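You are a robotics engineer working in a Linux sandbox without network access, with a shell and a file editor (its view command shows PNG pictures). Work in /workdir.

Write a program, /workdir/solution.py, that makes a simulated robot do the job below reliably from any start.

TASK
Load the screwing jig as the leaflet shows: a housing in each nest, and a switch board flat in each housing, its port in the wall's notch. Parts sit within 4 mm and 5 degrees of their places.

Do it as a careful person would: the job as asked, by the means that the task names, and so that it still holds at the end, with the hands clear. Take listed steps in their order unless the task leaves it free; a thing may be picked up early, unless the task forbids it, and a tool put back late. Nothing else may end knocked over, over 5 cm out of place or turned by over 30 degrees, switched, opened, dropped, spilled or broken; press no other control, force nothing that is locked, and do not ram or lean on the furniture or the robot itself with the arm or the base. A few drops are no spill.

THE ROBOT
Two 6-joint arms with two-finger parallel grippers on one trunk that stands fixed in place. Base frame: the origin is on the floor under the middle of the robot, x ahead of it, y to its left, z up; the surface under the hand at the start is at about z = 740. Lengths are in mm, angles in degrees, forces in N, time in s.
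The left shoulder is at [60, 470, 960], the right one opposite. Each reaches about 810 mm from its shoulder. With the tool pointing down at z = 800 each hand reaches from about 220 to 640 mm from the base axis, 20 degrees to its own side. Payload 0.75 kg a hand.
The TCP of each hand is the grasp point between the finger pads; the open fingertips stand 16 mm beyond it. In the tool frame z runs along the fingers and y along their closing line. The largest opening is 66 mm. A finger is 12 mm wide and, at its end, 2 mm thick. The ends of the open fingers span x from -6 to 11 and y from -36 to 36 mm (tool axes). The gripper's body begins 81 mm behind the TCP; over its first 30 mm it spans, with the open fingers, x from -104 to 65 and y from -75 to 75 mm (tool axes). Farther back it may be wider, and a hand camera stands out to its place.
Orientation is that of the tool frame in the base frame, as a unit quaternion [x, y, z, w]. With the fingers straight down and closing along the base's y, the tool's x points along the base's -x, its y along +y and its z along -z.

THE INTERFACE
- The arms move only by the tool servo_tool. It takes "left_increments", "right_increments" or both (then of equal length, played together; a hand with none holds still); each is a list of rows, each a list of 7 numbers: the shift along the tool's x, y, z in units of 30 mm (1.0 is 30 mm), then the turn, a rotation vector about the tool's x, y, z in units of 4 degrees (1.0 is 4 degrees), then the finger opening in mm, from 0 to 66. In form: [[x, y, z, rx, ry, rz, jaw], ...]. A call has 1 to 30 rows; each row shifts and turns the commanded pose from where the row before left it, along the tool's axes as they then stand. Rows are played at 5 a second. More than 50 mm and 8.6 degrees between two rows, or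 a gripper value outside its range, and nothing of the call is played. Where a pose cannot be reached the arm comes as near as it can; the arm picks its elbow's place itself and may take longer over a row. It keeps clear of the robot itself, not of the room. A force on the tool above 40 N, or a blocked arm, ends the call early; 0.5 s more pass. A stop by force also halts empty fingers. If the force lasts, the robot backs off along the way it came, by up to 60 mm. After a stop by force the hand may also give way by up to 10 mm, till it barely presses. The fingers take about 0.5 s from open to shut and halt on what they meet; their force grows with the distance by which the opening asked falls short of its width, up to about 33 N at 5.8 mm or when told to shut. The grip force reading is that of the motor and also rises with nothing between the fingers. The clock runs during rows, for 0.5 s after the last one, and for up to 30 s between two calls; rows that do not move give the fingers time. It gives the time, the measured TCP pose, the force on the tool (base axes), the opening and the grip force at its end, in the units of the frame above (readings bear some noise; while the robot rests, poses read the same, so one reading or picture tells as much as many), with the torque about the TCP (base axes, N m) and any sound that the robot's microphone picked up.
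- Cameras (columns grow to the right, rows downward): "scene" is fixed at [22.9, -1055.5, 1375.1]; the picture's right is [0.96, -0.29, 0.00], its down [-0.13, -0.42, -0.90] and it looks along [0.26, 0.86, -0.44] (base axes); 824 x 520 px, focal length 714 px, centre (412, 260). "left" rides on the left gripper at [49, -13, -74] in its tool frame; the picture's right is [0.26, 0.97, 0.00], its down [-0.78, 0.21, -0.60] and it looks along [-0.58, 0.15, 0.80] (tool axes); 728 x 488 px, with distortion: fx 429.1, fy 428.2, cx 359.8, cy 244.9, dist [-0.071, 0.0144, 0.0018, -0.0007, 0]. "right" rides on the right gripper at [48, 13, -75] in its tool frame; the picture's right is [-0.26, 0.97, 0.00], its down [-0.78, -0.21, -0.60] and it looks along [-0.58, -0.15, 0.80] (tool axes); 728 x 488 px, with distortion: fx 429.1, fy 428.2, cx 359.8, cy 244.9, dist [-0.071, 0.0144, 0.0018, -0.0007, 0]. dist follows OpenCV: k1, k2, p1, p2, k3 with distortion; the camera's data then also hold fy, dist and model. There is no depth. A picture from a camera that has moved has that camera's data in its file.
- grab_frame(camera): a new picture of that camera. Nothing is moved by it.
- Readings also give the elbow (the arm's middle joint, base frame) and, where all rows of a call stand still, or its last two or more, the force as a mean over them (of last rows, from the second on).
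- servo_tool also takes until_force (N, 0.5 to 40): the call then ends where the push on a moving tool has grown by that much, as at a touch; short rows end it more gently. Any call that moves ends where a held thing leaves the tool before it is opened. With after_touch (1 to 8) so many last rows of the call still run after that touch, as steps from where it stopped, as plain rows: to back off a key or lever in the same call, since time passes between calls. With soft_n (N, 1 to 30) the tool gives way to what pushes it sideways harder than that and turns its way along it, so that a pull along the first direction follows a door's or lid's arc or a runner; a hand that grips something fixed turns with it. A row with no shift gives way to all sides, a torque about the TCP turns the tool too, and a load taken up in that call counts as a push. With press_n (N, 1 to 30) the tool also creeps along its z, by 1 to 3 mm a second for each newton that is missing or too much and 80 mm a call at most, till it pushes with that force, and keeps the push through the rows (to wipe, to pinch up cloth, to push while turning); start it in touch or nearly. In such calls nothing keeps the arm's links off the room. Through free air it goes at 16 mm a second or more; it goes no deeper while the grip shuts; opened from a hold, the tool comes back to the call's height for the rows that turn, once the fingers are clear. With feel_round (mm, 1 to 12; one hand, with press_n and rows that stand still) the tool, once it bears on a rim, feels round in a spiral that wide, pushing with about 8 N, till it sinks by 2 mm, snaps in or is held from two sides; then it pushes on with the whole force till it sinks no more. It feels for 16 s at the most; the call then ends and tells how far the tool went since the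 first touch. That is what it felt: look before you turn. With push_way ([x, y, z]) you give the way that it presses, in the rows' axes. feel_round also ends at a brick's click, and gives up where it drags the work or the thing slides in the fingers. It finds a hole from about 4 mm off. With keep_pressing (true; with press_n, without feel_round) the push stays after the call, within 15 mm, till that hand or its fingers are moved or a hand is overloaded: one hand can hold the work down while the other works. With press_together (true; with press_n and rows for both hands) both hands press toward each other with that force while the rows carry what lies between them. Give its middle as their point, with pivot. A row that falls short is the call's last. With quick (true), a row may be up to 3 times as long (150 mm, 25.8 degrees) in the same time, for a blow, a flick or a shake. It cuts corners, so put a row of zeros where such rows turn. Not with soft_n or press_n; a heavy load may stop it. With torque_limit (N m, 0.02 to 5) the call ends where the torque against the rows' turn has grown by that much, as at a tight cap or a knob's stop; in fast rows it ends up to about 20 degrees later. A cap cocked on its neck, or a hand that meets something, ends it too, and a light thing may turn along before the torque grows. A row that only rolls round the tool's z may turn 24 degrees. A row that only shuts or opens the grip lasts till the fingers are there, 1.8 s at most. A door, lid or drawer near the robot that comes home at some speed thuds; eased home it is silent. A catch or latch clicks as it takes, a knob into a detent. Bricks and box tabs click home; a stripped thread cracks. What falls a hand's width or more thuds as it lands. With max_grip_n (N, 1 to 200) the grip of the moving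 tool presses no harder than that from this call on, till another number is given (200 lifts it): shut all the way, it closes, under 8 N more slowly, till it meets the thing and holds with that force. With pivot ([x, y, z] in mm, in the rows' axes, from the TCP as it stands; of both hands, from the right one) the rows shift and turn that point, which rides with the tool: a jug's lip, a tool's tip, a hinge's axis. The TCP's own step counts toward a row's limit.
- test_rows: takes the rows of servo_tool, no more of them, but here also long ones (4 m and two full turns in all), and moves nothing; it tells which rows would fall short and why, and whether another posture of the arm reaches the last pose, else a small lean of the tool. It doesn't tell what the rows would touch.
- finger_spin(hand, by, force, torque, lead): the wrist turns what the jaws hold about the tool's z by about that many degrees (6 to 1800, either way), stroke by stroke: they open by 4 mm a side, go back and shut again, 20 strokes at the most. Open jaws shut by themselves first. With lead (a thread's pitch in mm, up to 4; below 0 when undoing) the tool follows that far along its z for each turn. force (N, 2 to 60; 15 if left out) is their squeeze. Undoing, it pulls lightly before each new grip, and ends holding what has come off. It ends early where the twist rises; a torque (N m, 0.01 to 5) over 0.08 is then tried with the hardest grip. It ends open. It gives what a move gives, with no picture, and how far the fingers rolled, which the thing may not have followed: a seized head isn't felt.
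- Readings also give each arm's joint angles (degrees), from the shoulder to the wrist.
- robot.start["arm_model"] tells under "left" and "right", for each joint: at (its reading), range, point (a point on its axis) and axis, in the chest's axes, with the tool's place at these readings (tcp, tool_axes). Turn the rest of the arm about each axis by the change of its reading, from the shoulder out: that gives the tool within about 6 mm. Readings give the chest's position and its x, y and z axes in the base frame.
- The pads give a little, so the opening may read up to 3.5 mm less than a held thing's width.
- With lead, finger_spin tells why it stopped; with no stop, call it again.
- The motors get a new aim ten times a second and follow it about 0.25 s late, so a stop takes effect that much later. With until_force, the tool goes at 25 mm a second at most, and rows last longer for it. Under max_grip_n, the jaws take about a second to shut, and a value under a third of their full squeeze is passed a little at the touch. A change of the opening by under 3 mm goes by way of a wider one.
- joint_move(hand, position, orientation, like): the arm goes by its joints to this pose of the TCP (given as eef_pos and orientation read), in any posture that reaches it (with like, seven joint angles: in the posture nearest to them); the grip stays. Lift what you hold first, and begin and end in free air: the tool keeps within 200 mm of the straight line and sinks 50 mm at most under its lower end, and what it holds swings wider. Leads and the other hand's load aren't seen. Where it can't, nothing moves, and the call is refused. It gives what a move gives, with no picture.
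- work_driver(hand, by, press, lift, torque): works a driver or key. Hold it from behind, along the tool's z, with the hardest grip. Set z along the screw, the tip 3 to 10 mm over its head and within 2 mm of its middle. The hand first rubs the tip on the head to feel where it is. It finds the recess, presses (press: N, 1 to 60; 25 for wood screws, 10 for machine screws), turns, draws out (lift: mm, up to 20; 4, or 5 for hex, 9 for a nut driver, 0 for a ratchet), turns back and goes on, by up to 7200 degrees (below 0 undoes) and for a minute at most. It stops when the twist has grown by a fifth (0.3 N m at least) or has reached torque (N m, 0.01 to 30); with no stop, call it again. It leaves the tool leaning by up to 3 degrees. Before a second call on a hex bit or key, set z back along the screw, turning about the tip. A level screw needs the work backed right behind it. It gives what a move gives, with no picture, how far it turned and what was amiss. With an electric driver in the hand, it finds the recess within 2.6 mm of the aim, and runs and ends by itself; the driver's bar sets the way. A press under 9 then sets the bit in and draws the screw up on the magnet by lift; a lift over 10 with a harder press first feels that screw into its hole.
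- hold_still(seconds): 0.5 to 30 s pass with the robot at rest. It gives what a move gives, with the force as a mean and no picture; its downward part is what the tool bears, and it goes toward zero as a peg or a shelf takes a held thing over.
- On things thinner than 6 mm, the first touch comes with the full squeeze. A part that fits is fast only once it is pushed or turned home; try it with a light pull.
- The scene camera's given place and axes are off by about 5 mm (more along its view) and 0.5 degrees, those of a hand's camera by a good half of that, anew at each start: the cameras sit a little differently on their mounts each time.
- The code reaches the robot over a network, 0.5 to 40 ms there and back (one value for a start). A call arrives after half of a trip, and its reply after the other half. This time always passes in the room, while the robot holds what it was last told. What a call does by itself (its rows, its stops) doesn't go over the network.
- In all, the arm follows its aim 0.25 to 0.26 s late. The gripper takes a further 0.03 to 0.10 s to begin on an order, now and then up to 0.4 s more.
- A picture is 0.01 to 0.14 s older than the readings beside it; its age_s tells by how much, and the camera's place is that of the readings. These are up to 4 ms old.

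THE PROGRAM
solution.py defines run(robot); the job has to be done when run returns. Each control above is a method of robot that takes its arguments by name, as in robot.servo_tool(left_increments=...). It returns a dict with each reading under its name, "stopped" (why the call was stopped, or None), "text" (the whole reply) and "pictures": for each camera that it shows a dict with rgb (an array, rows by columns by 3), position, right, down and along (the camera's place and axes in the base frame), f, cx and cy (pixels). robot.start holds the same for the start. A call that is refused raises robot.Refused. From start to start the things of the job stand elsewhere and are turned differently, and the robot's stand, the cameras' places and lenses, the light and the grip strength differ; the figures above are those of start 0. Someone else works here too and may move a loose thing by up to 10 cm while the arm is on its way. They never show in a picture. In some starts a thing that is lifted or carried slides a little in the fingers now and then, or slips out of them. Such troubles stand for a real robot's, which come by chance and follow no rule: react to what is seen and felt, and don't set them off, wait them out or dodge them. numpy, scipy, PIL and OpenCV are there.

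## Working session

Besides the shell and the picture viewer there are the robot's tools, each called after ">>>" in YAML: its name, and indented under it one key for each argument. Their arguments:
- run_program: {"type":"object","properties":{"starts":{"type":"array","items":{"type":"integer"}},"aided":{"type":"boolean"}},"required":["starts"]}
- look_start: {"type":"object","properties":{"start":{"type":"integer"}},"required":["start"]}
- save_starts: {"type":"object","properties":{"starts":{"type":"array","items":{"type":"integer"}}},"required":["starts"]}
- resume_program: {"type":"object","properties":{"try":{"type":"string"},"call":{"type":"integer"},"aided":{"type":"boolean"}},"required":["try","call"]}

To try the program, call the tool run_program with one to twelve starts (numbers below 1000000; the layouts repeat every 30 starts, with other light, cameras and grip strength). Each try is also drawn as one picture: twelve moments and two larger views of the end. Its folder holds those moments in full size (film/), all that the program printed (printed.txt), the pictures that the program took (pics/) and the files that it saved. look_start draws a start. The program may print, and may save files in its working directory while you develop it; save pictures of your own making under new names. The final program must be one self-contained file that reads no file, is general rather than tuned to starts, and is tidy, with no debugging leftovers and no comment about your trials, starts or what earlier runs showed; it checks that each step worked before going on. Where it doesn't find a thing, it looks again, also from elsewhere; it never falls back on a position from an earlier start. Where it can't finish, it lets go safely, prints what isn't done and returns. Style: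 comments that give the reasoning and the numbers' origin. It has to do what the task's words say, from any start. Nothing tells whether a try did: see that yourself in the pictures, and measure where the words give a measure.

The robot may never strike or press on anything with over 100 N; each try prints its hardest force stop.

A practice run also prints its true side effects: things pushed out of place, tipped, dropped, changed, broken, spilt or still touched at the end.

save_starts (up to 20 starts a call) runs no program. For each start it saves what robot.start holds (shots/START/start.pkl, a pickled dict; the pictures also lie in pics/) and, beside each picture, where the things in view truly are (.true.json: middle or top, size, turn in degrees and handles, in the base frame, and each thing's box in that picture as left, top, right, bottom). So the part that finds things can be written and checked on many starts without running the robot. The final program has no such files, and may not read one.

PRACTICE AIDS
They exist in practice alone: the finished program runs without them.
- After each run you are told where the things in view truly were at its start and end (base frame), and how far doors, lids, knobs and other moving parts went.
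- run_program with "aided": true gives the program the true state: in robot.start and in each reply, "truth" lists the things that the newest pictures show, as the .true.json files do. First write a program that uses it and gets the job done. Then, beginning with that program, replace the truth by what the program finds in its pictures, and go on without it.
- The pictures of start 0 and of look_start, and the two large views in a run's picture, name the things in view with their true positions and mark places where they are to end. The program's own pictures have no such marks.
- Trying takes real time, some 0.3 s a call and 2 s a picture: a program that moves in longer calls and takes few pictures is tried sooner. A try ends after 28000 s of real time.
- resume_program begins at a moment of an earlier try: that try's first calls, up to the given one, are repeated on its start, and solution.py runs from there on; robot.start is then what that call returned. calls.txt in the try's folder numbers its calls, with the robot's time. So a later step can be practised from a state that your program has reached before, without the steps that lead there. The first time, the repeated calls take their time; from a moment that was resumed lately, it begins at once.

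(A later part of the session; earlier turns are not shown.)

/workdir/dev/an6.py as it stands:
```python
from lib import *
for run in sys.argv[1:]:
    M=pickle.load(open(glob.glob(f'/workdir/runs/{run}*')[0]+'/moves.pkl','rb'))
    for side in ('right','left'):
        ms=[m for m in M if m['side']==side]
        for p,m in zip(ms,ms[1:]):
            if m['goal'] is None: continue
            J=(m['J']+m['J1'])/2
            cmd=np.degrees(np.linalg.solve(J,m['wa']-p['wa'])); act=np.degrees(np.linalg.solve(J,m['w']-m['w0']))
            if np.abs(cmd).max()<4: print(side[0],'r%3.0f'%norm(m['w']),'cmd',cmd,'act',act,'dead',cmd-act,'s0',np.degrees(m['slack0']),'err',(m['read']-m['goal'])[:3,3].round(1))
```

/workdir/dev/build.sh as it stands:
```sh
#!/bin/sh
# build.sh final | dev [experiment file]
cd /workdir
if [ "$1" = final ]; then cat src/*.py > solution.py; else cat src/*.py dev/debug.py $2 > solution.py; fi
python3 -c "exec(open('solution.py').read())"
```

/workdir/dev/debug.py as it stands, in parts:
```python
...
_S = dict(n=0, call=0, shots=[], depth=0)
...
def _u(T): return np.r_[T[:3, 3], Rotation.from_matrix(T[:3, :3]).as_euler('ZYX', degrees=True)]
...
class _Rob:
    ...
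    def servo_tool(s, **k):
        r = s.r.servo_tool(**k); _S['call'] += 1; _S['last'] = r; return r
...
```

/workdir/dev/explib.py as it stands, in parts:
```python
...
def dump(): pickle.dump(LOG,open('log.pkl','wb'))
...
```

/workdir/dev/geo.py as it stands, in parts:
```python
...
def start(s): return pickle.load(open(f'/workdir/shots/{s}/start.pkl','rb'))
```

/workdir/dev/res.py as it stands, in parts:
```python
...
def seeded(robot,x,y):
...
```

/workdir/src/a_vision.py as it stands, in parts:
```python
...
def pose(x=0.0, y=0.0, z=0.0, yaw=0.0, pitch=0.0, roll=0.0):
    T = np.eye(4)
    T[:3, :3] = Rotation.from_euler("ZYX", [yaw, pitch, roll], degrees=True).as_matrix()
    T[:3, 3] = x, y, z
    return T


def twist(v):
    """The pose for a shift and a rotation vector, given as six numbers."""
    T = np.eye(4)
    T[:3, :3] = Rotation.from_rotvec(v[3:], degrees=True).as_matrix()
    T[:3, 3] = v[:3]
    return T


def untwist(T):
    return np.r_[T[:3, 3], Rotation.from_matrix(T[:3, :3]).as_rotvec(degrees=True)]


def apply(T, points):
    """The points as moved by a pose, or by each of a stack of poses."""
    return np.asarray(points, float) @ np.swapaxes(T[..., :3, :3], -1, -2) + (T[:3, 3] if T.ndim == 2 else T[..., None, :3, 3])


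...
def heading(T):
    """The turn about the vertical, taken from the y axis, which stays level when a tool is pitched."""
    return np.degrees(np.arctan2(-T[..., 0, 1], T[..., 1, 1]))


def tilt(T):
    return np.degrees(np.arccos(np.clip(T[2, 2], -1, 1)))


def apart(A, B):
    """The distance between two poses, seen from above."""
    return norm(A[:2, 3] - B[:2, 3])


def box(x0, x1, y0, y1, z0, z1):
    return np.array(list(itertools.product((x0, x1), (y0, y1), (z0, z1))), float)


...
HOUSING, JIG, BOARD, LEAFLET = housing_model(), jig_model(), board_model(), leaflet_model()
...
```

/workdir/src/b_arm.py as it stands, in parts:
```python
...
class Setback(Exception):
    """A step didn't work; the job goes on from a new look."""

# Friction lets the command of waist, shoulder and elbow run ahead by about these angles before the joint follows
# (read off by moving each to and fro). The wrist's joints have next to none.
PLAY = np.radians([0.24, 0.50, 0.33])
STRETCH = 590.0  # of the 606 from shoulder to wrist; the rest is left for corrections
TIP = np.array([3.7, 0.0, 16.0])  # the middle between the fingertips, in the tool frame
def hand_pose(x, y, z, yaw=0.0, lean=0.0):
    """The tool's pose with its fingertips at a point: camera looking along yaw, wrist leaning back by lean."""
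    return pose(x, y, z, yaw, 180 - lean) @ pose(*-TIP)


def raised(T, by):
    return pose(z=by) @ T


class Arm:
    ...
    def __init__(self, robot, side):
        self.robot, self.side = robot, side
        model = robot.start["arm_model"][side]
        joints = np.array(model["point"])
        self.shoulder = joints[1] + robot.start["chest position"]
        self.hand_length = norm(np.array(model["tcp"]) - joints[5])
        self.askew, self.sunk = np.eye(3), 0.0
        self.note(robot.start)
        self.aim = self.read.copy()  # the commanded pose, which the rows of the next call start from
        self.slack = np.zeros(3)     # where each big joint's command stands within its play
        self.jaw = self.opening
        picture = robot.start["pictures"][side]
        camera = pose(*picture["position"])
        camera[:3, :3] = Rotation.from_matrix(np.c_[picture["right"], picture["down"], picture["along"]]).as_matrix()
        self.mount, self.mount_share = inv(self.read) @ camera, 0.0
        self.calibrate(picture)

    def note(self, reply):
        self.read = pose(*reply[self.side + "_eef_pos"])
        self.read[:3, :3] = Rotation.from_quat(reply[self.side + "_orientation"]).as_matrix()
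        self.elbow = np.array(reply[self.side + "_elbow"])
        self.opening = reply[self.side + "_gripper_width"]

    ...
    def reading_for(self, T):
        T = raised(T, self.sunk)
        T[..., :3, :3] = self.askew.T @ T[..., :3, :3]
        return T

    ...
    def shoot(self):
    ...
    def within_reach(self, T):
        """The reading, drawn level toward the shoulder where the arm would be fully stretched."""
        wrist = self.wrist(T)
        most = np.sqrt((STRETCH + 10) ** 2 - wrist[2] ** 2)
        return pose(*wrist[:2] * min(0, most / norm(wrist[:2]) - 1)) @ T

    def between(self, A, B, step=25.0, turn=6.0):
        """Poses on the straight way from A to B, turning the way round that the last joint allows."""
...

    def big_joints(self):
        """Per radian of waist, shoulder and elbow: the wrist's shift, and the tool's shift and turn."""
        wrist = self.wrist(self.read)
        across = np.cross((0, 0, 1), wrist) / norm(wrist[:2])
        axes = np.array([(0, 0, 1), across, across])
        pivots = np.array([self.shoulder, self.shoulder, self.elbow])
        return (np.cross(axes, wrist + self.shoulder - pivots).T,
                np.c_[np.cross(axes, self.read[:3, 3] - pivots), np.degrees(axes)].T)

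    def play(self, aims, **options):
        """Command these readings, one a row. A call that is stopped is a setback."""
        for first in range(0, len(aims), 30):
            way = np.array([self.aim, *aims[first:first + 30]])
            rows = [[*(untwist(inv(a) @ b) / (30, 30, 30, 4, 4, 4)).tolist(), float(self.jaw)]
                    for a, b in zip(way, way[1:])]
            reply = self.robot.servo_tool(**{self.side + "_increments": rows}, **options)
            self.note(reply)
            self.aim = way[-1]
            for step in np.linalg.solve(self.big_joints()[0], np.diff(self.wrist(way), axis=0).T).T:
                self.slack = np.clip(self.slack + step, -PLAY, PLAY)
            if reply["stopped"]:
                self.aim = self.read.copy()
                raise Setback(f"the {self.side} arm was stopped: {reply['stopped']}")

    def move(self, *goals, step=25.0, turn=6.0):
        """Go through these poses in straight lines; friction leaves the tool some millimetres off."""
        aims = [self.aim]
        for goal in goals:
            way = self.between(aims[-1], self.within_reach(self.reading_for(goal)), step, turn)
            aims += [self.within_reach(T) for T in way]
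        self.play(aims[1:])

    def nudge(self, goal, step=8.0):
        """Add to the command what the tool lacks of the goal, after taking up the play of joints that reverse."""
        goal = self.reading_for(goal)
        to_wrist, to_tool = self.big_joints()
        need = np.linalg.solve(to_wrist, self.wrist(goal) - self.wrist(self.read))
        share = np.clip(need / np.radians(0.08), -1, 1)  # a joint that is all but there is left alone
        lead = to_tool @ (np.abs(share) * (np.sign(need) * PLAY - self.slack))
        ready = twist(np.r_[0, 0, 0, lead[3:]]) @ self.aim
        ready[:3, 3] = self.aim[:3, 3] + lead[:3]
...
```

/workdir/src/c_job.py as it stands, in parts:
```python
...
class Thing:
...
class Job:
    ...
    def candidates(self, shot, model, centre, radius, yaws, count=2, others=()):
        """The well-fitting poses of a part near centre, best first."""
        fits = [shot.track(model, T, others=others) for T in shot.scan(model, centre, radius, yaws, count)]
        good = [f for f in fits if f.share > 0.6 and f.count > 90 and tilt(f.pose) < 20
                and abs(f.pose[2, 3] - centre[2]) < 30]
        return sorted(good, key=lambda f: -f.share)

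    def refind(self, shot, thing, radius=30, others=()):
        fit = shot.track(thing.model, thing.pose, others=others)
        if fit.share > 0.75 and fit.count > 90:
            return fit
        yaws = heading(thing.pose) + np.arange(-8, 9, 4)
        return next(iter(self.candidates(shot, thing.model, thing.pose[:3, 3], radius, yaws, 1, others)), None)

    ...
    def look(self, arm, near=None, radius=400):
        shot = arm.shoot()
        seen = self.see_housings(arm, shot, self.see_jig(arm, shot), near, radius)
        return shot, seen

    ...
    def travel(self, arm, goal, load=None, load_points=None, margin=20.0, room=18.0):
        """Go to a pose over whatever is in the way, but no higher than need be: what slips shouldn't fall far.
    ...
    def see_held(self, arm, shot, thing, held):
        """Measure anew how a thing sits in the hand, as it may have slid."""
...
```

>>> run_program:
  starts: [5,16]
  aided: true

```text
start 5: the program ran to its end; ended at 121 s after 115 calls; force stops 0; side effects: none; picture: runs/013_start5/film.png
truly, at the start (base frame, mm): open fan housing middle [423.0, -111.0, 765.0], turned -81.0 degrees; switch board middle [253.0, -429.0, 755.0], turned -90.0 degrees; open fan housing middle [412.0, 13.0, 765.0], turned -82.0 degrees; switch board middle [315.0, -429.0, 755.0], turned -90.0 degrees; open fan housing middle [424.0, 140.0, 765.0], turned -97.0 degrees; switch board middle [377.0, -429.0, 755.0], turned -90.0 degrees; middle spare rotor middle [460.0, 20.0, 780.0], turned to -0.0 degrees (shut 0.0, open 360.0); left spare rotor middle [473.0, 134.0, 780.0], turned to -0.0 degrees (shut 0.0, open 360.0); right spare rotor middle [470.0, -103.0, 780.0], turned to 0.0 degrees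 (shut 0.0, open 360.0); leaflet middle [634.0, -290.0, 873.0], turned -90.0 degrees
truly, at the end (base frame, mm): open fan housing middle [423.0, -111.0, 765.0], turned -81.0 degrees; switch board middle [253.0, -429.0, 755.0], turned -90.0 degrees; open fan housing middle [412.0, 13.0, 765.0], turned -82.0 degrees; switch board middle [315.0, -429.0, 755.0], turned -90.0 degrees; open fan housing middle [424.0, 140.0, 765.0], turned -97.0 degrees; switch board middle [377.0, -429.0, 755.0], turned -90.0 degrees; middle spare rotor middle [460.0, 20.0, 780.0], turned to -0.0 degrees (shut 0.0, open 360.0); right spare rotor middle [470.0, -103.0, 780.0], turned to 0.0 degrees (shut 0.0, open 360.0); left spare rotor middle [473.0, 134.0, 780.0], turned to -0.0 degrees (shut 0.0, open 360.0); leaflet middle [634.0, -290.0, 873.0], turned -90.0 degrees
truly, parts that move: middle spare rotor turns from 0 (shut) to 360 (open) degrees: -0 at the start, -0 to -0 on the way, -0 at the end; left spare rotor turns from 0 (shut) to 360 (open) degrees: -0 at the start, -0 to -0 on the way, -0 at the end; right spare rotor turns from 0 (shut) to 360 (open) degrees: 0 at the start, 0 to 0 on the way, 0 at the end
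. c114 t120 r rows2 [361.1  25.6 868.3  90.4  -0.2  -0. ] lag [ 0.5  5.5 14.2] F [-4.8, -7.4, -3.2] w 66.0  
. c115 t121 r rows4 [352.3  10.9 961.9  90.3   1.2   0.9] lag [0.2 0.5 6.4] F [-7.5, -12.8, -2.6] w 66.0

start 16: the program ran to its end; ended at 120 s after 115 calls; force stops 0; side effects: none; picture: runs/013_start16/film.png
truly, at the start (base frame, mm): open fan housing middle [296.0, -48.0, 765.0], turned -83.0 degrees; switch board middle [253.0, -429.0, 755.0], turned -90.0 degrees; open fan housing middle [347.0, 89.0, 765.0], turned -95.0 degrees; switch board middle [315.0, -429.0, 755.0], turned -90.0 degrees; open fan housing middle [338.0, 187.0, 765.0], turned -90.0 degrees; switch board middle [377.0, -429.0, 755.0], turned -90.0 degrees; left spare rotor middle [387.0, 187.0, 780.0], turned to -0.0 degrees (shut 0.0, open 360.0); right spare rotor middle [344.0, -42.0, 780.0], turned to 0.0 degrees (shut 0.0, open 360.0); middle spare rotor middle [396.0, 85.0, 780.0], turned to -0.0 degrees (shut 0.0, open 360.0); leaflet middle [603.0, -204.0, 873.0], turned -78.0 degrees
truly, at the end (base frame, mm): open fan housing middle [296.0, -48.0, 765.0], turned -83.0 degrees; switch board middle [253.0, -429.0, 755.0], turned -90.0 degrees; open fan housing middle [347.0, 89.0, 765.0], turned -95.0 degrees; switch board middle [315.0, -429.0, 755.0], turned -90.0 degrees; open fan housing middle [338.0, 187.0, 765.0], turned -90.0 degrees; switch board middle [377.0, -429.0, 755.0], turned -90.0 degrees; right spare rotor middle [344.0, -42.0, 780.0], turned to 0.0 degrees (shut 0.0, open 360.0); middle spare rotor middle [396.0, 85.0, 780.0], turned to -0.0 degrees (shut 0.0, open 360.0); left spare rotor middle [387.0,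 187.0, 780.0], turned to -0.0 degrees (shut 0.0, open 360.0); leaflet middle [603.0, -204.0, 873.0], turned -78.0 degrees
truly, parts that move: left spare rotor turns from 0 (shut) to 360 (open) degrees: -0 at the start, -0 to -0 on the way, -0 at the end; right spare rotor turns from 0 (shut) to 360 (open) degrees: 0 at the start, 0 to 0 on the way, 0 at the end; middle spare rotor turns from 0 (shut) to 360 (open) degrees: -0 at the start, -0 to -0 on the way, -0 at the end
. c114 t119 r rows2 [361.6  23.7 863.8  89.8   0.6  -0. ] lag [0.1 1.7 1.7] F [-4.3, -8.5, 0.2] w 65.9  
. c115 t120 r rows4 [353.4   9.6 956.1  89.9   1.9   0.8] lag [-0.1  0.5  7.7] F [-5.4, -8.2, -3.5] w 65.9
```

```bash
cd /workdir/dev && python3 an6.py 013_start5 | sed -n '1,16p;73,100p' | cut -c1-150
```

```text
r r269 cmd [0.97 3.48 1.4 ] act [0.18 3.6  1.45] dead [ 0.79 -0.12 -0.05] s0 [-0.24  0.5   0.33] err [ 0.6 -0.2 -0.7]
r r269 cmd [ 0.32 -1.12 -0.41] act [ 0.49 -0.25 -0.06] dead [-0.16 -0.87 -0.35] s0 [0.24 0.5  0.33] err [0.3 0.8 0.6]
r r269 cmd [-0.65  1.11  0.09] act [-0.2   0.43  0.01] dead [-0.45  0.68  0.08] s0 [ 0.24 -0.5  -0.08] err [-0.6 -0.3 -1.3]
r r269 cmd [ 0.15 -1.29  0.02] act [ 0.04 -0.56 -0.05] dead [ 0.11 -0.74  0.07] s0 [-0.24  0.5   0.01] err [0.6 0.2 1.3]
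r r268 cmd [-1.29 -0.64  0.47] act [-0.89 -0.86  0.31] dead [-0.4   0.22  0.16] s0 [-0.09 -0.5   0.02] err [-0.2  1.5  0.4]
r r268 cmd [-0.25  1.23 -0.81] act [-0.4   0.4   0.02] dead [ 0.16  0.83 -0.83] s0 [-0.24 -0.5   0.33] err [-1.2 -1.5 -1.4]
r r269 cmd [ 0.62 -1.15 -0.16] act [ 0.25 -0.03 -0.33] dead [ 0.37 -1.12  0.17] s0 [-0.24  0.5  -0.33] err [-0.1  0.3  0. ]
r r269 cmd [-0.57 -0.15  0.82] act [-0.32 -0.29  0.04] dead [-0.25  0.14  0.78] s0 [ 0.24 -0.5  -0.33] err [1.  0.2 1.1]
r r268 cmd [0.8  0.9  0.11] act [0.2  0.02 0.26] dead [ 0.6   0.88 -0.15] s0 [-0.24 -0.5   0.33] err [ 0.1  0.1 -0.3]
r r268 cmd [ 0.12  0.1  -0.8 ] act [ 0.34  0.23 -0.07] dead [-0.22 -0.12 -0.73] s0 [0.24 0.41 0.33] err [-0.5 -0.3 -1. ]
r r269 cmd [-0.69 -1.16 -0.07] act [-0.24 -0.38 -0.1 ] dead [-0.45 -0.78  0.03] s0 [ 0.24  0.5  -0.33] err [-0.2 -0.2  1. ]
r r269 cmd [0.12 1.19 0.22] act [-0.02  0.44 -0.08] dead [0.14 0.74 0.3 ] s0 [-0.24 -0.5  -0.33] err [-0.4 -0.2 -0.6]
r r267 cmd [ 1.71 -1.8   1.09] act [ 0.97 -1.16  0.47] dead [ 0.73 -0.64  0.62] s0 [-0.12  0.5  -0.11] err [2.6 0.4 2.2]
r r265 cmd [0.38 1.36 0.17] act [0.64 0.38 0.35] dead [-0.26  0.98 -0.18] s0 [ 0.24 -0.5   0.33] err [-1.4  0.3 -0.8]
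r r265 cmd [-0.73 -0.37 -0.83] act [-0.07  0.09 -0.05] dead [-0.66 -0.46 -0.78] s0 [0.24 0.5  0.33] err [-0.4 -0.3 -1. ]
r r266 cmd [-0.19 -0.73 -0.12] act [-0.27 -0.15 -0.22] dead [ 0.07 -0.58  0.1 ] s0 [-0.24  0.13 -0.33] err [0.4 0.5 0.5]
r r583 cmd [-0.05 -0.71 -0.01] act [ 0.09 -0.65  0.15] dead [-0.14 -0.06 -0.16] s0 [ 0.24 -0.5   0.33] err [-1.1 -0.3 -1.6]
r r583 cmd [-0.53 -0.05 -0.8 ] act [-0.25 -0.21 -0.22] dead [-0.27  0.17 -0.58] s0 [ 0.19 -0.5   0.3 ] err [1.2 0.1 1.7]
r r583 cmd [0.63 1.15 0.36] act [ 0.23  0.14 -0.17] dead [0.4  1.01 0.53] s0 [-0.24 -0.5  -0.33] err [-0.6 -0.1  1.2]
r r587 cmd [-0.1   0.31  0.84] act [-0.17  0.15  1.57] dead [ 0.07  0.16 -0.73] s0 [-0.24  0.5  -0.33] err [-0.1 -1.2 -5.5]
r r589 cmd [ 0.45  0.17 -2.02] act [ 0.   -0.03 -1.69] dead [ 0.45  0.19 -0.33] s0 [-0.24  0.5   0.33] err [0.7 0.4 3.6]
r r589 cmd [0.08 0.16 1.02] act [0.07 0.19 0.19] dead [ 0.01 -0.03  0.84] s0 [ 0.21  0.5  -0.33] err [ 0.  -0.4  0.7]
r r587 cmd [ 0.01 -2.3   2.57] act [ 0.01 -0.44  1.82] dead [-0.   -1.86  0.75] s0 [0.24 0.5  0.33] err [-0.2  1.  -4.8]
r r586 cmd [-0.02 -0.83  0.69] act [-0.01 -0.76  0.72] dead [-0.01 -0.07 -0.03] s0 [ 0.24 -0.5   0.33] err [-0.7 -0.2 -0.9]
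r r586 cmd [ 0.01 -0.07 -0.36] act [ 0.   -0.13 -0.24] dead [ 0.01  0.06 -0.12] s0 [ 0.22 -0.5   0.33] err [1.2 1.1 1.6]
r r585 cmd [0.01 0.71 0.51] act [ 0.01 -0.14  0.93] dead [-0.01  0.85 -0.42] s0 [ 0.24 -0.5  -0.03] err [-1.8 -2.5 -1.8]
r r591 cmd [ 0.03  0.86 -0.36] act [ 0.03  0.58 -0.51] dead [-0.    0.28  0.15] s0 [ 0.23  0.5  -0.33] err [1.4 1.8 3.8]
r r591 cmd [-0.03  0.31  0.77] act [0.03 0.56 0.39] dead [-0.06 -0.24  0.38] s0 [ 0.24  0.5  -0.33] err [-0.7 -1.2 -3.9]
r r592 cmd [-0.26 -1.2  -0.98] act [-0.03 -0.16 -1.1 ] dead [-0.23 -1.05  0.12] s0 [0.21 0.5  0.33] err [0.1 0.9 3.4]
r r590 cmd [ 0.1  -0.76 -0.88] act [ 0.07  0.07 -2.08] dead [ 0.03 -0.83  1.2 ] s0 [ 0.24 -0.5   0.33] err [0.6 0.9 1.1]
r r587 cmd [ 0.03 -0.84  2.48] act [ 0.03 -1.12  2.45] dead [0.   0.28 0.03] s0 [ 0.24 -0.5  -0.33] err [-0.  -0.3 -0.4]
r r586 cmd [ 0.01  1.25 -1.23] act [-0.   -0.17  0.25] dead [ 0.01  1.42 -1.48] s0 [ 0.24 -0.5   0.33] err [-0.2 -0.1 -0. ]
r r586 cmd [-0.73  0.42 -0.63] act [-0.16  0.02 -0.06] dead [-0.57  0.39 -0.56] s0 [ 0.24  0.5  -0.33] err [-0.8  0.8  1.1]
r r588 cmd [-0.1   0.39 -0.57] act [-0.08  0.17 -0.94] dead [-0.02  0.22  0.38] s0 [-0.24  0.5  -0.33] err [0.5 0.1 4.3]
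r r586 cmd [-0.02  0.24  1.  ] act [-0.07  0.11  1.05] dead [ 0.05  0.13 -0.05] s0 [-0.24  0.5  -0.33] err [-0.1 -1.  -2.3]
r r589 cmd [ 0.35  0.14 -1.37] act [-0.01  0.46 -1.79] dead [ 0.37 -0.32  0.43] s0 [-0.24  0.5   0.33] err [0.8 0.2 2.4]
r r589 cmd [-0.49  0.26 -0.23] act [-0.12  0.17 -0.19] dead [-0.37  0.09 -0.04] s0 [ 0.11  0.5  -0.33] err [-0.5 -0.3  0.7]
r r589 cmd [-0.02  0.09 -0.04] act [-0.02  0.2  -0.34] dead [-0.01 -0.12  0.3 ] s0 [-0.24  0.5  -0.33] err [1.3 2.  0.4]
r r588 cmd [-0.01 -1.12  0.96] act [-0.07 -0.15  0.97] dead [ 0.06 -0.97 -0.01] s0 [-0.24  0.5  -0.33] err [-0.1 -2.8 -3.2]
r r589 cmd [ 0.45  0.32 -1.32] act [-0.01  0.05 -0.68] dead [ 0.45  0.27 -0.65] s0 [-0.24 -0.5   0.33] err [ 0.4 -0.6 -0.2]
r r588 cmd [ 0.63 -1.04  1.91] act [ 0.69 -0.14  0.74] dead [-0.06 -0.91  1.17] s0 [ 0.21 -0.17 -0.33] err [-0.5  1.3 -3.1]
r r586 cmd [-0.56 -0.57  0.52] act [ 0.04 -0.95  1.16] dead [-0.6   0.38 -0.64] s0 [ 0.24 -0.5   0.33] err [-1.1 -0.1  0.4]
r r588 cmd [-0.13  1.37 -1.31] act [-0.21  0.12 -1.25] dead [ 0.07  1.25 -0.05] s0 [-0.24 -0.5   0.33] err [1.3 0.8 5.7]
r r587 cmd [0.5  0.27 1.22] act [0.01 0.07 1.03] dead [0.5  0.2  0.19] s0 [-0.24  0.5  -0.33] err [ 0.   0.1 -0.4]
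```

```bash
cd /workdir/dev && cat > an7.py <<'EOF'
from lib import *
from scipy.optimize import least_squares
def load(run,s):
    st=pickle.load(open(f'/workdir/shots/{s}/start.pkl','rb')); am=st['arm_model']['right']
    M=[m for m in pickle.load(open(glob.glob(f'/workdir/runs/{run}*')[0]+'/moves.pkl','rb')) if m['side']=='right']
    I=[0,1,3,4,5,6]; at=np.array(am['at'])[I]; P=np.array(am['point'])[I]+(0,0,960); A=np.array(am['axis'])[I]
    T0=pose(*np.array(am['tcp'])+(0,0,960)); T0[:3,:3]=Rotation.from_matrix(np.array(am['tool_axes']).T).as_matrix()
    def fk(q):
        T=np.eye(4)
        for p,a,d in zip(P,A,q-at): T=T@pose(*p)@twist(np.r_[0,0,0,a/norm(a)*d])@pose(*-p)
        return T@T0
    def ik(T,q): return least_squares(lambda q:untwist(inv(T)@fk(q))*(1,1,1,4,4,4),q).x
    return M,fk,ik,I
if __name__=='__main__':
  M,fk,ik,I=load(sys.argv[1],int(sys.argv[2]))
  print(M[5]['q'],M[5]['read'][:3,3]); pq=None
  for i,m in enumerate(M):
    q=np.array(m['q'])[I]; qa=ik(m['aims'][-1],q); qr=ik(m['read'],q)
    if i in range(*map(int,sys.argv[3:5])): print(i,'res',untwist(inv(m['read'])@fk(q))[:3].round(1),'dq',(q-pq).round(2),'dcmd',(qa-pa).round(2),'lag',(qa-q).round(2))
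    pq,pa=q,qa
EOF
python3 an7.py 013_start5 5 40 60 | cut -c1-200
```

```text
[35.7, -7.2, 0.0, 138.7, 0.0, 48.0, -54.4] [ 261.1 -325.4  866.2]
40 res [ 0.2 -0.   0.4] dq [ 0.1  0.   0.1 -0.1 -0.1  0.2] dcmd [ 0.02 -1.02 -0.75  0.14  0.26 -0.21] lag [ 0.19 -0.79 -0.02  0.26 -1.11 -0.19]
41 res [-0.2  0.   0.1] dq [-0.1  0.  -0.1  0.2  0.1 -0.3] dcmd [-0.58 -0.09 -0.11  0.15  0.3  -0.34] lag [-0.29 -0.88 -0.03  0.21 -0.91 -0.22]
42 res [-0.1 -0.2 -0.4] dq [ 0.  -0.1  0.  -0.1  0.2  0. ] dcmd [ 0.45 -0.05 -0.12 -0.12  0.3  -0.04] lag [ 0.16 -0.83 -0.15  0.2  -0.82 -0.27]
43 res [-0.1  0.5 -0.4] dq [-0.1  0.7 -0.4  0.4  0.2 -0.4] dcmd [-0.42  1.83 -0.56  0.12 -0.39 -0.28] lag [-0.16  0.3  -0.31 -0.08 -1.41 -0.15]
44 res [-0.4  0.1  0.1] dq [ 0.   0.2 -0.2 -0.2 -0.7  0. ] dcmd [ 0.44  0.12 -0.11 -0.2  -0.57  0.16] lag [ 0.28  0.22 -0.23 -0.08 -1.28  0.01]
45 res [-0.1  0.2  0.6] dq [ 0.   0.1  0.   0.  -0.1  0. ] dcmd [ 0.11  0.04  0.11 -0.13  0.08  0.25] lag [ 0.39  0.16 -0.12 -0.2  -1.1   0.26]
46 res [-0.5 -0.2  0.1] dq [ 0.   0.  -0.1  0.   0.2  0. ] dcmd [ 0.1  -0.96  0.67 -0.13  0.08  0.25] lag [ 0.5  -0.8   0.65 -0.33 -1.22  0.51]
47 res [ 0.2 -0.  -0.1] dq [ 0.4  0.2 -0.2 -0.6  0.3  0.7] dcmd [ 0.14  1.12 -1.11 -0.13  0.3   0.29] lag [ 0.23  0.12 -0.26  0.13 -1.22  0.09]
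48 res [-0.4 -0.1 -0.4] dq [-0.4  0.  -0.4  0.4  0.1  0. ] dcmd [-0.74 -1.13 -0.13  0.38 -0.01 -0.28] lag [-0.11 -1.01  0.02  0.12 -1.33 -0.19]
49 res [0.3 0.1 0.4] dq [ 0.1 -0.2  0.6  0.3 -0.6 -0.6] dcmd [ 0.58 -0.21  0.94  0.14 -0.2  -0.45] lag [ 0.38 -1.02  0.36 -0.05 -0.92 -0.04]
50 res [-0.2 -0.3 -0.5] dq [ 0.  -0.1 -0.6 -0.1  0.8 -0.1] dcmd [-0.28  0.92 -0.89 -0.11  0.4   0.1 ] lag [ 0.1   0.01  0.07 -0.06 -1.32  0.16]
51 res [-0.8 -0.1 -0.3] dq [ 0.7  0.   1.  -0.1 -0.7  0.6] dcmd [ 0.87 -1.22  1.92 -0.16 -0.96  0.83] lag [ 0.26 -1.21  0.99 -0.12 -1.58  0.39]
52 res [-0.1  0.3  0.2] dq [ 0.  -0.3  0.5 -0.3 -0.5  0.4] dcmd [-0.4  -0.19  0.16 -0.04 -0.19  0.29] lag [-0.14 -1.1   0.65  0.15 -1.28  0.28]
53 res [-0.   0.2 -0.5] dq [-0.2 -0.1  0.   0.5  0.1  0. ] dcmd [-0.17  1.1  -0.87  0.29  0.31 -0.08] lag [-0.11  0.1  -0.22 -0.06 -1.06  0.2 ]
54 res [-0.1 -0.1 -0.3] dq [ 0.1  0.   0.  -0.1  0.   0. ] dcmd [ 0.59  0.1  -0.22 -0.25  0.25 -0.09] lag [ 0.38  0.21 -0.43 -0.21 -0.81  0.11]
55 res [0.3 0.  0.1] dq [-0.4  0.3 -1.1 -0.1  1.2 -0.2] dcmd [-0.84  0.38 -0.94 -0.11  0.69 -0.46] lag [-0.05  0.29 -0.28 -0.22 -1.33 -0.15]
56 res [0.3 0.4 0.5] dq [ 0.   0.1  0.2  0.  -0.7 -0.4] dcmd [ 0.52  0.08  0.9  -0.16 -0.53 -0.17] lag [ 0.47  0.26  0.42 -0.38 -1.16  0.08]
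57 res [ 0.1 -0.2  0.3] dq [ 0.   0.   0.  -0.1 -0.1  0. ] dcmd [0.04 0.01 0.09 0.03 0.14 0.18] lag [ 0.5   0.27  0.51 -0.25 -0.92  0.26]
58 res [ 0.  -0.4 -0.1] dq [0.  0.1 0.1 0.  0.4 0. ] dcmd [0.03 0.01 0.04 0.03 0.18 0.18] lag [ 0.54  0.18  0.45 -0.22 -1.14  0.45]
59 res [ 0.2 -0.1  0.1] dq [ 0.   0.   0.  -0.2 -0.2  0.1] dcmd [-0.69 -1.09 -0.77 -0.05 -0.26 -0.1 ] lag [-0.15 -0.91 -0.32 -0.08 -1.2   0.25]
```

```bash
cd /workdir && cat > dev/x3.py <<'EOF'
def experiment(robot):
    job=Job(robot); arm=job.right; am=robot.start['arm_model']['right']
    I=[0,1,3,4,5,6]; at=np.array(am['at'])[I]; P=np.array(am['point'])[I]+(0,0,960); A=np.array(am['axis'])[I]
    T0=pose(*np.array(am['tcp'])+(0,0,960)); T0[:3,:3]=Rotation.from_matrix(np.array(am['tool_axes']).T).as_matrix()
    from scipy.optimize import least_squares
    def fk(q):
        T=np.eye(4)
        for p,a,d in zip(P,A,q-at): T=T@pose(*p)@twist(np.r_[0,0,0,a/norm(a)*d])@pose(*-p)
        return T@T0
    def ik(T,q): return least_squares(lambda q:untwist(inv(T)@fk(q))*(1,1,1,4,4,4),q).x
    arm.aim[:3,:3]=pose(pitch=180)[:3,:3]
    job.left.move(hand_pose(300,420,1000))
    arm.move(hand_pose(330,-150,960,90),hand_pose(330,-150,880,90))
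    print('raw',_S['last']['right_orientation'],_S['last']['right_eef_pos'])
    q=ik(arm.aim,np.array(_S['last']['right_joint angles'])[I]); out=[]
    for j in range(5):
        for d in [.8]+[.07]*8+[-.07]*24+[.0,.0]:
            q[j]+=d; arm.play([fk(q)]); out.append((j,q.copy(),arm.read.copy()))
    _pk.dump(out,open('stairs.pkl','wb'))
EOF
dev/build.sh dev dev/x3.py
```

```text
(no output)
```

>>> run_program:
  starts: [5]
  aided: true

```text
start 5: the program ran to its end; ended at 135 s after 177 calls; force stops 0; side effects: none; picture: runs/014_start5/film.png
truly, at the start (base frame, mm): open fan housing middle [423.0, -111.0, 765.0], turned -81.0 degrees; switch board middle [253.0, -429.0, 755.0], turned -90.0 degrees; open fan housing middle [412.0, 13.0, 765.0], turned -82.0 degrees; switch board middle [315.0, -429.0, 755.0], turned -90.0 degrees; open fan housing middle [424.0, 140.0, 765.0], turned -97.0 degrees; switch board middle [377.0, -429.0, 755.0], turned -90.0 degrees; middle spare rotor middle [460.0, 20.0, 780.0], turned to -0.0 degrees (shut 0.0, open 360.0); left spare rotor middle [473.0, 134.0, 780.0], turned to -0.0 degrees (shut 0.0, open 360.0); right spare rotor middle [470.0, -103.0, 780.0], turned to 0.0 degrees (shut 0.0, open 360.0); leaflet middle [634.0, -290.0, 873.0], turned -90.0 degrees
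truly, at the end (base frame, mm): open fan housing middle [423.0, -111.0, 765.0], turned -81.0 degrees; switch board middle [253.0, -429.0, 755.0], turned -90.0 degrees; open fan housing middle [412.0, 13.0, 765.0], turned -82.0 degrees; switch board middle [315.0, -429.0, 755.0], turned -90.0 degrees; open fan housing middle [424.0, 140.0, 765.0], turned -97.0 degrees; switch board middle [377.0, -429.0, 755.0], turned -90.0 degrees; right spare rotor middle [470.0, -103.0, 780.0], turned to 0.0 degrees (shut 0.0, open 360.0); middle spare rotor middle [460.0, 20.0, 780.0], turned to -0.0 degrees (shut 0.0, open 360.0); leaflet middle [634.0, -290.0, 873.0], turned -90.0 degrees; left spare rotor middle [473.0, 134.0, 780.0], turned to -0.0 degrees (shut 0.0, open 360.0)
truly, parts that move: middle spare rotor turns from 0 (shut) to 360 (open) degrees: -0 at the start, -0 to -0 on the way, -0 at the end; left spare rotor turns from 0 (shut) to 360 (open) degrees: -0 at the start, -0 to -0 on the way, -0 at the end; right spare rotor turns from 0 (shut) to 360 (open) degrees: 0 at the start, 0 to 0 on the way, 0 at the end
. c176 t134 r rows1 [ 333.6 -145.6  899.5   89.9    0.5   -0.2] lag [ 1.1 -0.3  0.4] F [2.3, 2.2, 1.1] w 66.0  
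. c177 t135 r rows1 [ 333.6 -145.7  899.5   89.9    0.5   -0.2] lag [ 1.1 -0.2  0.4] F [1.6, 1.3, 0.7] w 66.0
```

```bash
cd /workdir/dev && grep raw ../runs/014*/log.txt; cat > an8.py <<'EOF'
from an7 import *
M,fk,ik,I=load('014',5); O=pickle.load(open('/workdir/runs/014_start5/stairs.pkl','rb'))
for j in range(5):
    R=[(q,T) for k,q,T in O if k==j]; qr=np.array([ik(T,q) for q,T in R]); q=np.array([q for q,T in R])
    d=(fk(q[0]+np.eye(6)[j]*.1)-fk(q[0]))[:3,3]*10
    print(j,'mm/deg %.1f'%norm(d),'lag',' '.join('%.2f'%v for v in (q-qr)[:,j]))
    if j!=5: print('   pos',' '.join('%.2f'%(((T[:3,3]-R[0][1][:3,3])@d)/norm(d)**2) for _,T in R))
EOF
python3 an8.py
```

```text
raw [-0.704, 0.71, -0.002, -0.003] [330.8, -147.8, 902.0]
0 mm/deg 7.4 lag 0.22 0.29 0.21 0.12 0.20 0.14 0.14 0.20 0.27 0.19 0.12 0.02 -0.05 -0.12 -0.18 -0.25 -0.31 -0.34 -0.40 -0.33 -0.32 -0.38 -0.34 -0.33 -0.41 -0.28 -0.34 -0.37 -0.27 -0.33 -0.37 -0.44 -0.30 -0.29 -0.29
   pos 0.00 0.00 0.10 0.26 0.25 0.40 0.47 0.63 0.63 0.64 0.64 0.62 0.62 0.62 0.61 0.61 0.60 0.56 0.55 0.35 0.34 0.33 0.15 0.13 0.09 -0.12 -0.13 -0.17 -0.33 -0.34 -0.37 -0.37 -0.57 -0.58 -0.58
1 mm/deg 7.4 lag 0.19 -0.01 0.03 0.11 0.15 0.23 0.31 0.28 0.37 0.23 0.18 0.13 0.05 -0.04 -0.07 -0.14 -0.29 -0.37 -0.44 -0.53 -0.57 -0.65 -0.73 -0.76 -0.82 -0.89 -0.96 -1.00 -1.08 -1.16 -1.20 -1.25 -1.28 -1.28 -1.27
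   pos 0.00 0.27 0.33 0.36 0.36 0.37 0.38 0.46 0.49 0.51 0.52 0.54 0.52 0.53 0.54 0.54 0.56 0.55 0.52 0.52 0.51 0.51 0.49 0.46 0.44 0.44 0.44 0.44 0.44 0.42 0.41 0.40 0.39 0.38 0.36
2 mm/deg 7.4 lag 0.78 0.78 0.80 0.83 0.96 0.84 0.71 0.77 0.79 0.68 0.56 0.54 0.48 0.37 0.28 0.15 0.11 0.22 0.37 0.34 0.30 0.54 0.50 0.35 0.38 0.34 0.40 0.25 0.21 0.16 0.16 0.58 0.51 0.55 0.56
   pos 0.00 0.03 0.05 0.07 0.09 0.19 0.35 0.36 0.39 0.40 0.46 0.48 0.47 0.48 0.45 0.46 0.44 0.44 0.26 0.24 0.21 -0.10 -0.14 -0.15 -0.23 -0.40 -0.42 -0.44 -0.45 -0.48 -0.53 -0.85 -0.93 -0.95 -0.96
3 mm/deg 3.1 lag 0.16 0.13 0.21 0.28 0.10 0.04 0.11 0.18 0.25 0.18 0.11 0.04 -0.03 0.03 -0.04 -0.11 -0.18 -0.25 -0.32 -0.52 0.16 0.09 0.02 -0.05 -0.12 -0.06 -0.13 -0.20 -0.27 -0.33 0.24 0.17 0.10 0.10 0.10
   pos 0.00 -0.01 -0.05 -0.05 0.29 0.31 0.32 0.32 0.34 0.34 0.34 0.34 0.34 0.27 0.27 0.25 0.25 0.23 0.21 0.21 -0.34 -0.39 -0.38 -0.39 -0.39 -0.50 -0.57 -0.57 -0.59 -0.62 -1.18 -1.20 -1.18 -1.18 -1.19
4 mm/deg 3.5 lag -1.74 -1.67 -1.61 -1.54 -1.49 -1.42 -1.35 -1.58 -1.53 -1.61 -1.68 -1.77 -1.84 -2.07 -2.15 -1.39 -1.46 -1.52 -1.59 -1.66 -1.73 -1.83 -1.60 -1.72 -1.79 -1.88 -2.03 -2.10 -2.20 -2.14 -2.24 -2.29 -1.53 -1.53 -1.52
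   pos 0.00 0.04 0.00 0.00 0.00 0.00 0.00 0.39 0.37 0.35 0.35 0.35 0.35 0.41 0.39 -0.30 -0.30 -0.30 -0.30 -0.30 -0.32 -0.34 -0.52 -0.59 -0.59 -0.59 -0.67 -0.67 -0.72 -0.79 -0.83 -0.83 -1.52 -1.52 -1.49
```

```bash
cd /workdir
python3 - <<'EOF'
s=open('src/b_arm.py').read()
s=s.replace('''# Friction lets the command of waist, shoulder and elbow run ahead by about these angles before the joint follows
# (read off by moving each to and fro). The wrist's joints have next to none.
PLAY = np.radians([0.24, 0.50, 0.33])
''','')
s=s.replace('''        self.aim = self.read.copy()  # the commanded pose, which the rows of the next call start from
        self.slack = np.zeros(3)     # where each big joint's command stands within its play
''','''        self.aim = self.read.copy()  # the commanded pose, which the rows of the next call start from
        if tilt(self.aim) > 176:     # a hand that all but points down has only sagged from there
            self.aim[:3, :3] = hand_pose(0, 0, 0, 90 * np.round(heading(self.aim) / 90))[:3, :3]
        self.slack = np.zeros(3)     # where each big joint's command stands within its play
''')
a=s.index('    def big_joints'); 
s=s[:a]+'''    def big_joints(self):
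        """Per radian of waist, shoulder and elbow: the wrist's shift, and the tool's shift and turn."""
        wrist = self.wrist(self.read)
        across = np.cross((0, 0, 1), wrist) / norm(wrist[:2])
        axes = np.array([(0, 0, 1), across, across])
        pivots = np.array([self.shoulder, self.shoulder, self.elbow])
        return (np.cross(axes, wrist + self.shoulder - pivots).T,
                np.c_[np.cross(axes, self.read[:3, 3] - pivots), np.degrees(axes)].T)

    def joint_play(self):
        """How far friction lets each big joint's command run ahead; the shoulder's grows with its load.

        The angles were read off by moving each joint to and fro in small steps.
        """
        return np.radians([0.24, 0.0016 * norm(self.wrist(self.read)[:2]), 0.28])

    def play(self, aims, **options):
        """Command these readings, one a row. A call that is stopped is a setback."""
        for first in range(0, len(aims), 30):
            way = np.array([self.aim, *aims[first:first + 30]])
            rows = [[*(untwist(inv(a) @ b) / (30, 30, 30, 4, 4, 4)).tolist(), float(self.jaw)]
                    for a, b in zip(way, way[1:])]
            reply = self.robot.servo_tool(**{self.side + "_increments": rows}, **options)
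            self.note(reply)
            self.aim, play = way[-1], self.joint_play()
            for step in np.linalg.solve(self.big_joints()[0], np.diff(self.wrist(way), axis=0).T).T:
                self.slack = np.clip(self.slack + step, -play, play)
            if reply["stopped"]:
                self.aim = self.read.copy()
                raise Setback(f"the {self.side} arm was stopped: {reply['stopped']}")

    def move(self, *goals, step=25.0, turn=6.0):
        """Go through these poses in straight lines; friction leaves the tool some millimetres off."""
        aims = [self.aim]
        for goal in goals:
            way = self.between(aims[-1], self.within_reach(self.reading_for(goal)), step, turn)
            aims += [self.within_reach(T) for T in way]
        self.play(aims[1:])

    def nudge(self, goal, step=8.0):
        """Add to the command what the tool lacks of the goal, after taking up the play of joints that reverse."""
        goal = self.reading_for(goal)
        to_wrist, to_tool = self.big_joints()
        need = np.linalg.solve(to_wrist, self.wrist(goal) - self.wrist(self.read))
        share = np.clip(need / np.radians(0.12), -1, 1)  # a joint that is all but there is left alone
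        lead = to_tool @ (share ** 2 * (np.sign(need) * self.joint_play() - self.slack))
        ready = twist(np.r_[0, 0, 0, lead[3:]]) @ self.aim
        ready[:3, 3] = self.aim[:3, 3] + lead[:3]
        aim = goal @ inv(self.read) @ ready
        aim[:3, 3] = ready[:3, 3] + goal[:3, 3] - self.read[:3, 3]
        self.play([ready, *self.between(ready, aim, step, 3.0)])

    def settle(self, goal, level=1.2, upright=2.5, tries=5):
        """Nudge until the tool is that near the goal, level and upright; gives whether it got there.

        The joints move in jerks of a millimetre or two, so it may take a few goes. Corrections that add up to
        9 mm in one direction, about 13 N, mean that something is in the way.
        """
        added = np.zeros(3)
        for _ in range(tries):
            self.nudge(goal)
            lack = goal[:3, 3] - self.pose[:3, 3]
            if norm(lack[:2]) < level and abs(lack[2]) < upright and norm(untwist(inv(goal) @ self.pose)[3:]) < 1.2:
                return True
            added += lack
            if norm(added) > 9:
                break
        return False

    def sway(self, shifts):
        """Swing the fingertips through these small level shifts by the wrist alone, which leaves their height be."""
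        centre = self.wrist(self.aim) + self.shoulder
        turns = np.degrees(np.cross(self.aim[:3, 2], np.c_[shifts, np.zeros(len(shifts))]) / (self.hand_length + 16))
        self.play([pose(*centre) @ twist(np.r_[0, 0, 0, turn]) @ pose(*-centre) @ self.aim for turn in turns])

    def grip(self, opening, **options):
        self.jaw = opening
        self.play([self.aim] * 2, **options)
'''
open('src/b_arm.py','w').write(s)
EOF
cat > dev/x1.py <<'EOF'
def experiment(robot):
    job=seeded(robot,375,-219); arm=job.right
    arm.move(hand_pose(*job.jig.pose[:2,3]+(10,-250),880,90)); shot,_=job.look(arm,np.zeros(3),0)
    c=apply(job.jig.pose,(-10,-210,4.6))
    for f in job.candidates(shot,BOARD,c,110,np.arange(0,360,10),5):
        if all(apart(f.pose,b.pose)>20 for b in job.boards): job.boards.append(Thing(BOARD,f.pose))
    b=min(job.boards,key=lambda b:b.pose[0,3]); b.pose=pose(*b.pose[:3,3],heading(b.pose))
    G=hand_pose(-5.9,11,1.5,90); arm.jaw=15.5
    for h in (40,12,0):
        if h==40: arm.move(raised(b.pose@G,h+8))
        arm.settle(raised(b.pose@G,h),1.2,1 if h==0 else 2.5)
        shot=arm.shoot(); f=job.refind(shot,b,10); print('board in hand', f and untwist(inv(f.pose@G)@arm.pose))
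        if f: b.pose=pose(*f.pose[:3,3],heading(f.pose))
    held=inv(arm.pose)@b.pose
    arm.grip(0)
    arm.move(raised(arm.pose,25),step=8); held=job.see_held(arm,arm.shoot(),b,held)
    H=min(job.housings,key=lambda h:h.pose[1,3]); S=pose(-53.36,-1.43,34.35)
    job.travel(arm,raised(H.pose@S,40)@inv(held),b,box(-14,14,-19,16,-4,0))
    def see(tag):
        nonlocal held
        shot=arm.shoot(); held=job.see_held(arm,shot,b,held); f=job.refind(shot,H,20,[(BOARD,b.pose)])
        if f: H.pose=f.pose
        print('OFF',tag,f and '%.2f'%f.share,untwist(inv(H.pose@S)@b.pose),'held',_u(hand_pose(-5.9,11,1.5,90)@held),'F',_S['last'].get('right_force'))
    see('far'); arm.settle(raised(H.pose@S,18)@inv(held))
    for dx,dy in ((0,0),(1.5,0),(-1.5,0),(0,1.5),(0,-1.5),(2,-1.5),(-2,1.5)):
        see('top'); T=H.pose@S@pose(dx,dy); print('OFF ---',dx,dy)
        arm.settle(raised(T,7)@inv(held),.8,1.5); see('hover')
        arm.nudge(raised(T,-1)@inv(held),step=2); see('down')
        t=np.arange(1,31)/30; a=7*np.minimum(1,np.minimum(t*4,(1-t)*3))
        arm.sway(np.c_[a*np.sin(2*np.pi*t*30/7),.6*a*np.sin(2*np.pi*t*30/15)]); see('swayed')
        arm.nudge(raised(arm.pose,14))
EOF
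cat dev/res.py dev/x1.py > /tmp/x.py; dev/build.sh dev /tmp/x.py
```

```text
(no output)
```

>>> resume_program:
  try: "010_start2"
  call: 222
  aided: true

```text
start 2: the program ran to its end; ended at 324 s after 21 calls; force stops 0; side effects: none; picture: runs/015_start2/film.png
truly, at the start (base frame, mm): open fan housing middle [329.0, -27.0, 765.0], turned -83.0 degrees; switch board middle [303.0, -429.0, 755.0], turned -90.0 degrees; open fan housing middle [314.0, 113.0, 765.0], turned -89.0 degrees; switch board middle [365.0, -429.0, 755.0], turned -90.0 degrees; open fan housing middle [425.0, 229.0, 765.0], turned -82.0 degrees; switch board middle [427.0, -429.0, 755.0], turned -90.0 degrees; right spare rotor middle [377.0, -21.0, 780.0], turned to 0.0 degrees (shut 0.0, open 360.0); middle spare rotor middle [362.0, 113.0, 780.0], turned to -0.0 degrees (shut 0.0, open 360.0); left spare rotor middle [473.0, 236.0, 780.0], turned to -0.0 degrees (shut 0.0, open 360.0); leaflet middle [623.0, -197.0, 873.0], turned -91.0 degrees
truly, at the end (base frame, mm): open fan housing middle [373.0, -312.0, 775.0], turned -90.0 degrees; switch board middle [220.0, -394.0, 744.0], turned -175.0 degrees; open fan housing middle [374.0, -220.0, 775.0], turned -90.0 degrees; switch board middle [365.0, -429.0, 755.0], turned -90.0 degrees; open fan housing middle [375.0, -129.0, 775.0], turned -90.0 degrees; switch board middle [427.0, -429.0, 755.0], turned -90.0 degrees; right spare rotor middle [421.0, -312.0, 790.0], turned to -0.3 degrees (shut 0.0, open 360.0); middle spare rotor middle [422.0, -220.0, 790.0], turned to 1.0 degrees (shut 0.0, open 360.0); left spare rotor middle [424.0, -129.0, 790.0], turned to -1.6 degrees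 (shut 0.0, open 360.0); leaflet middle [623.0, -197.0, 873.0], turned -91.0 degrees
truly, parts that move: right spare rotor turns from 0 (shut) to 360 (open) degrees: 0 at the start, -0.3 to 0 on the way, -0.3 at the end; middle spare rotor turns from 0 (shut) to 360 (open) degrees: -0 at the start, -0 to 1 on the way, 1 at the end; left spare rotor turns from 0 (shut) to 360 (open) degrees: -0 at the start, -1.6 to -0 on the way, -1.6 at the end
!! travel the right arm was stopped: stopped in row 7 (right hand): the held thing left the tool; the commanded pose is now the measured one
<run_path>.Setback: the right arm was stopped: stopped in row 7 (right hand): the held thing left the tool; the commanded pose is now the measured one
```

```bash
cd /workdir && grep -v '~' runs/015*/log.txt | cut -c1-190 | tail -32 | head -22; tail -4 runs/015*/calls.txt | cut -c1-300
```

```text
# shot 4 c12 right askew [-0.3 -1.5  0. ] sunk 5.8
board in hand [  1.1   0.7 -12.6   0.2  -0.7   0.4]
> settle [ 296.3 -415.1  770.    88.3   -0.     0. ] 1.20 1
 . c13 t318 r rows3 [ 294.2 -415.9  769.5   88.1    0.1    0.5] lag [ 11.5  -6.5 -20.6] F [-1.4, -0.8, 2.8] w 15.9  
 . c14 t319 r rows2 [ 297.1 -414.4  769.    88.9   -0.1   -0.2] lag [ 14.8  -6.2 -17.6] F [-1.7, -0.5, -2.2] w 15.9  
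< settle True
# shot 5 c15 right askew [-0.3 -1.5  0. ] sunk 5.8
board in hand [-0.3 -0.7  0.4  0.2 -0.7 -0.5]
. c16 t321 r rows2 [ 297.4 -414.6  769.1   89.    -0.1   -0.3] lag [ 14.5  -6.  -17.7] F [-4.0, -0.7, 0.2] w 9.0  
. c17 t322 r rows6 [ 282.4 -409.1  809.6   86.3    0.7    1.8] lag [ 15.   -5.5 -15.5] F [-0.9, -1.2, -6.5] w 9.0  
# shot 6 c18 right askew [-0.3 -1.5  0. ] sunk 5.8
< see_held [15.5 -5.6 16.8 90.1 -0.6  0.6]
> travel right [ 359.3 -301.3  841.3   88.8   -0.6    0.6] B[ 286.4 -425.1  792.8   -3.9    1.3   -1.3] 
 . c19 t324 r rows10 [ 304.3 -357.9  850.1   84.4    1.2    3. ] lag [0. 0. 0.] F [6.5, 3.5, -2.7] w 0.0 stopped in row 7 (right hand): the held thing left the tool; the commanded pose is no
!! travel the right arm was stopped: stopped in row 7 (right hand): the held thing left the tool; the commanded pose is now the measured one
Traceback (most recent call last):
  File "solution.py", line 1047, in run
    try: (experiment if 'experiment' in globals() else _run)(_Rob(robot))
  File "solution.py", line 1083, in experiment
    job.travel(arm,raised(H.pose@S,40)@inv(held),b,box(-14,14,-19,16,-4,0))
  File "solution.py", line 998, in w
    try: r = fn(self, *a, **k)
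240 320.7 s servo_tool
241 322.4 s servo_tool
242 322.4 s grab_frame
243 324.4 s servo_tool
```

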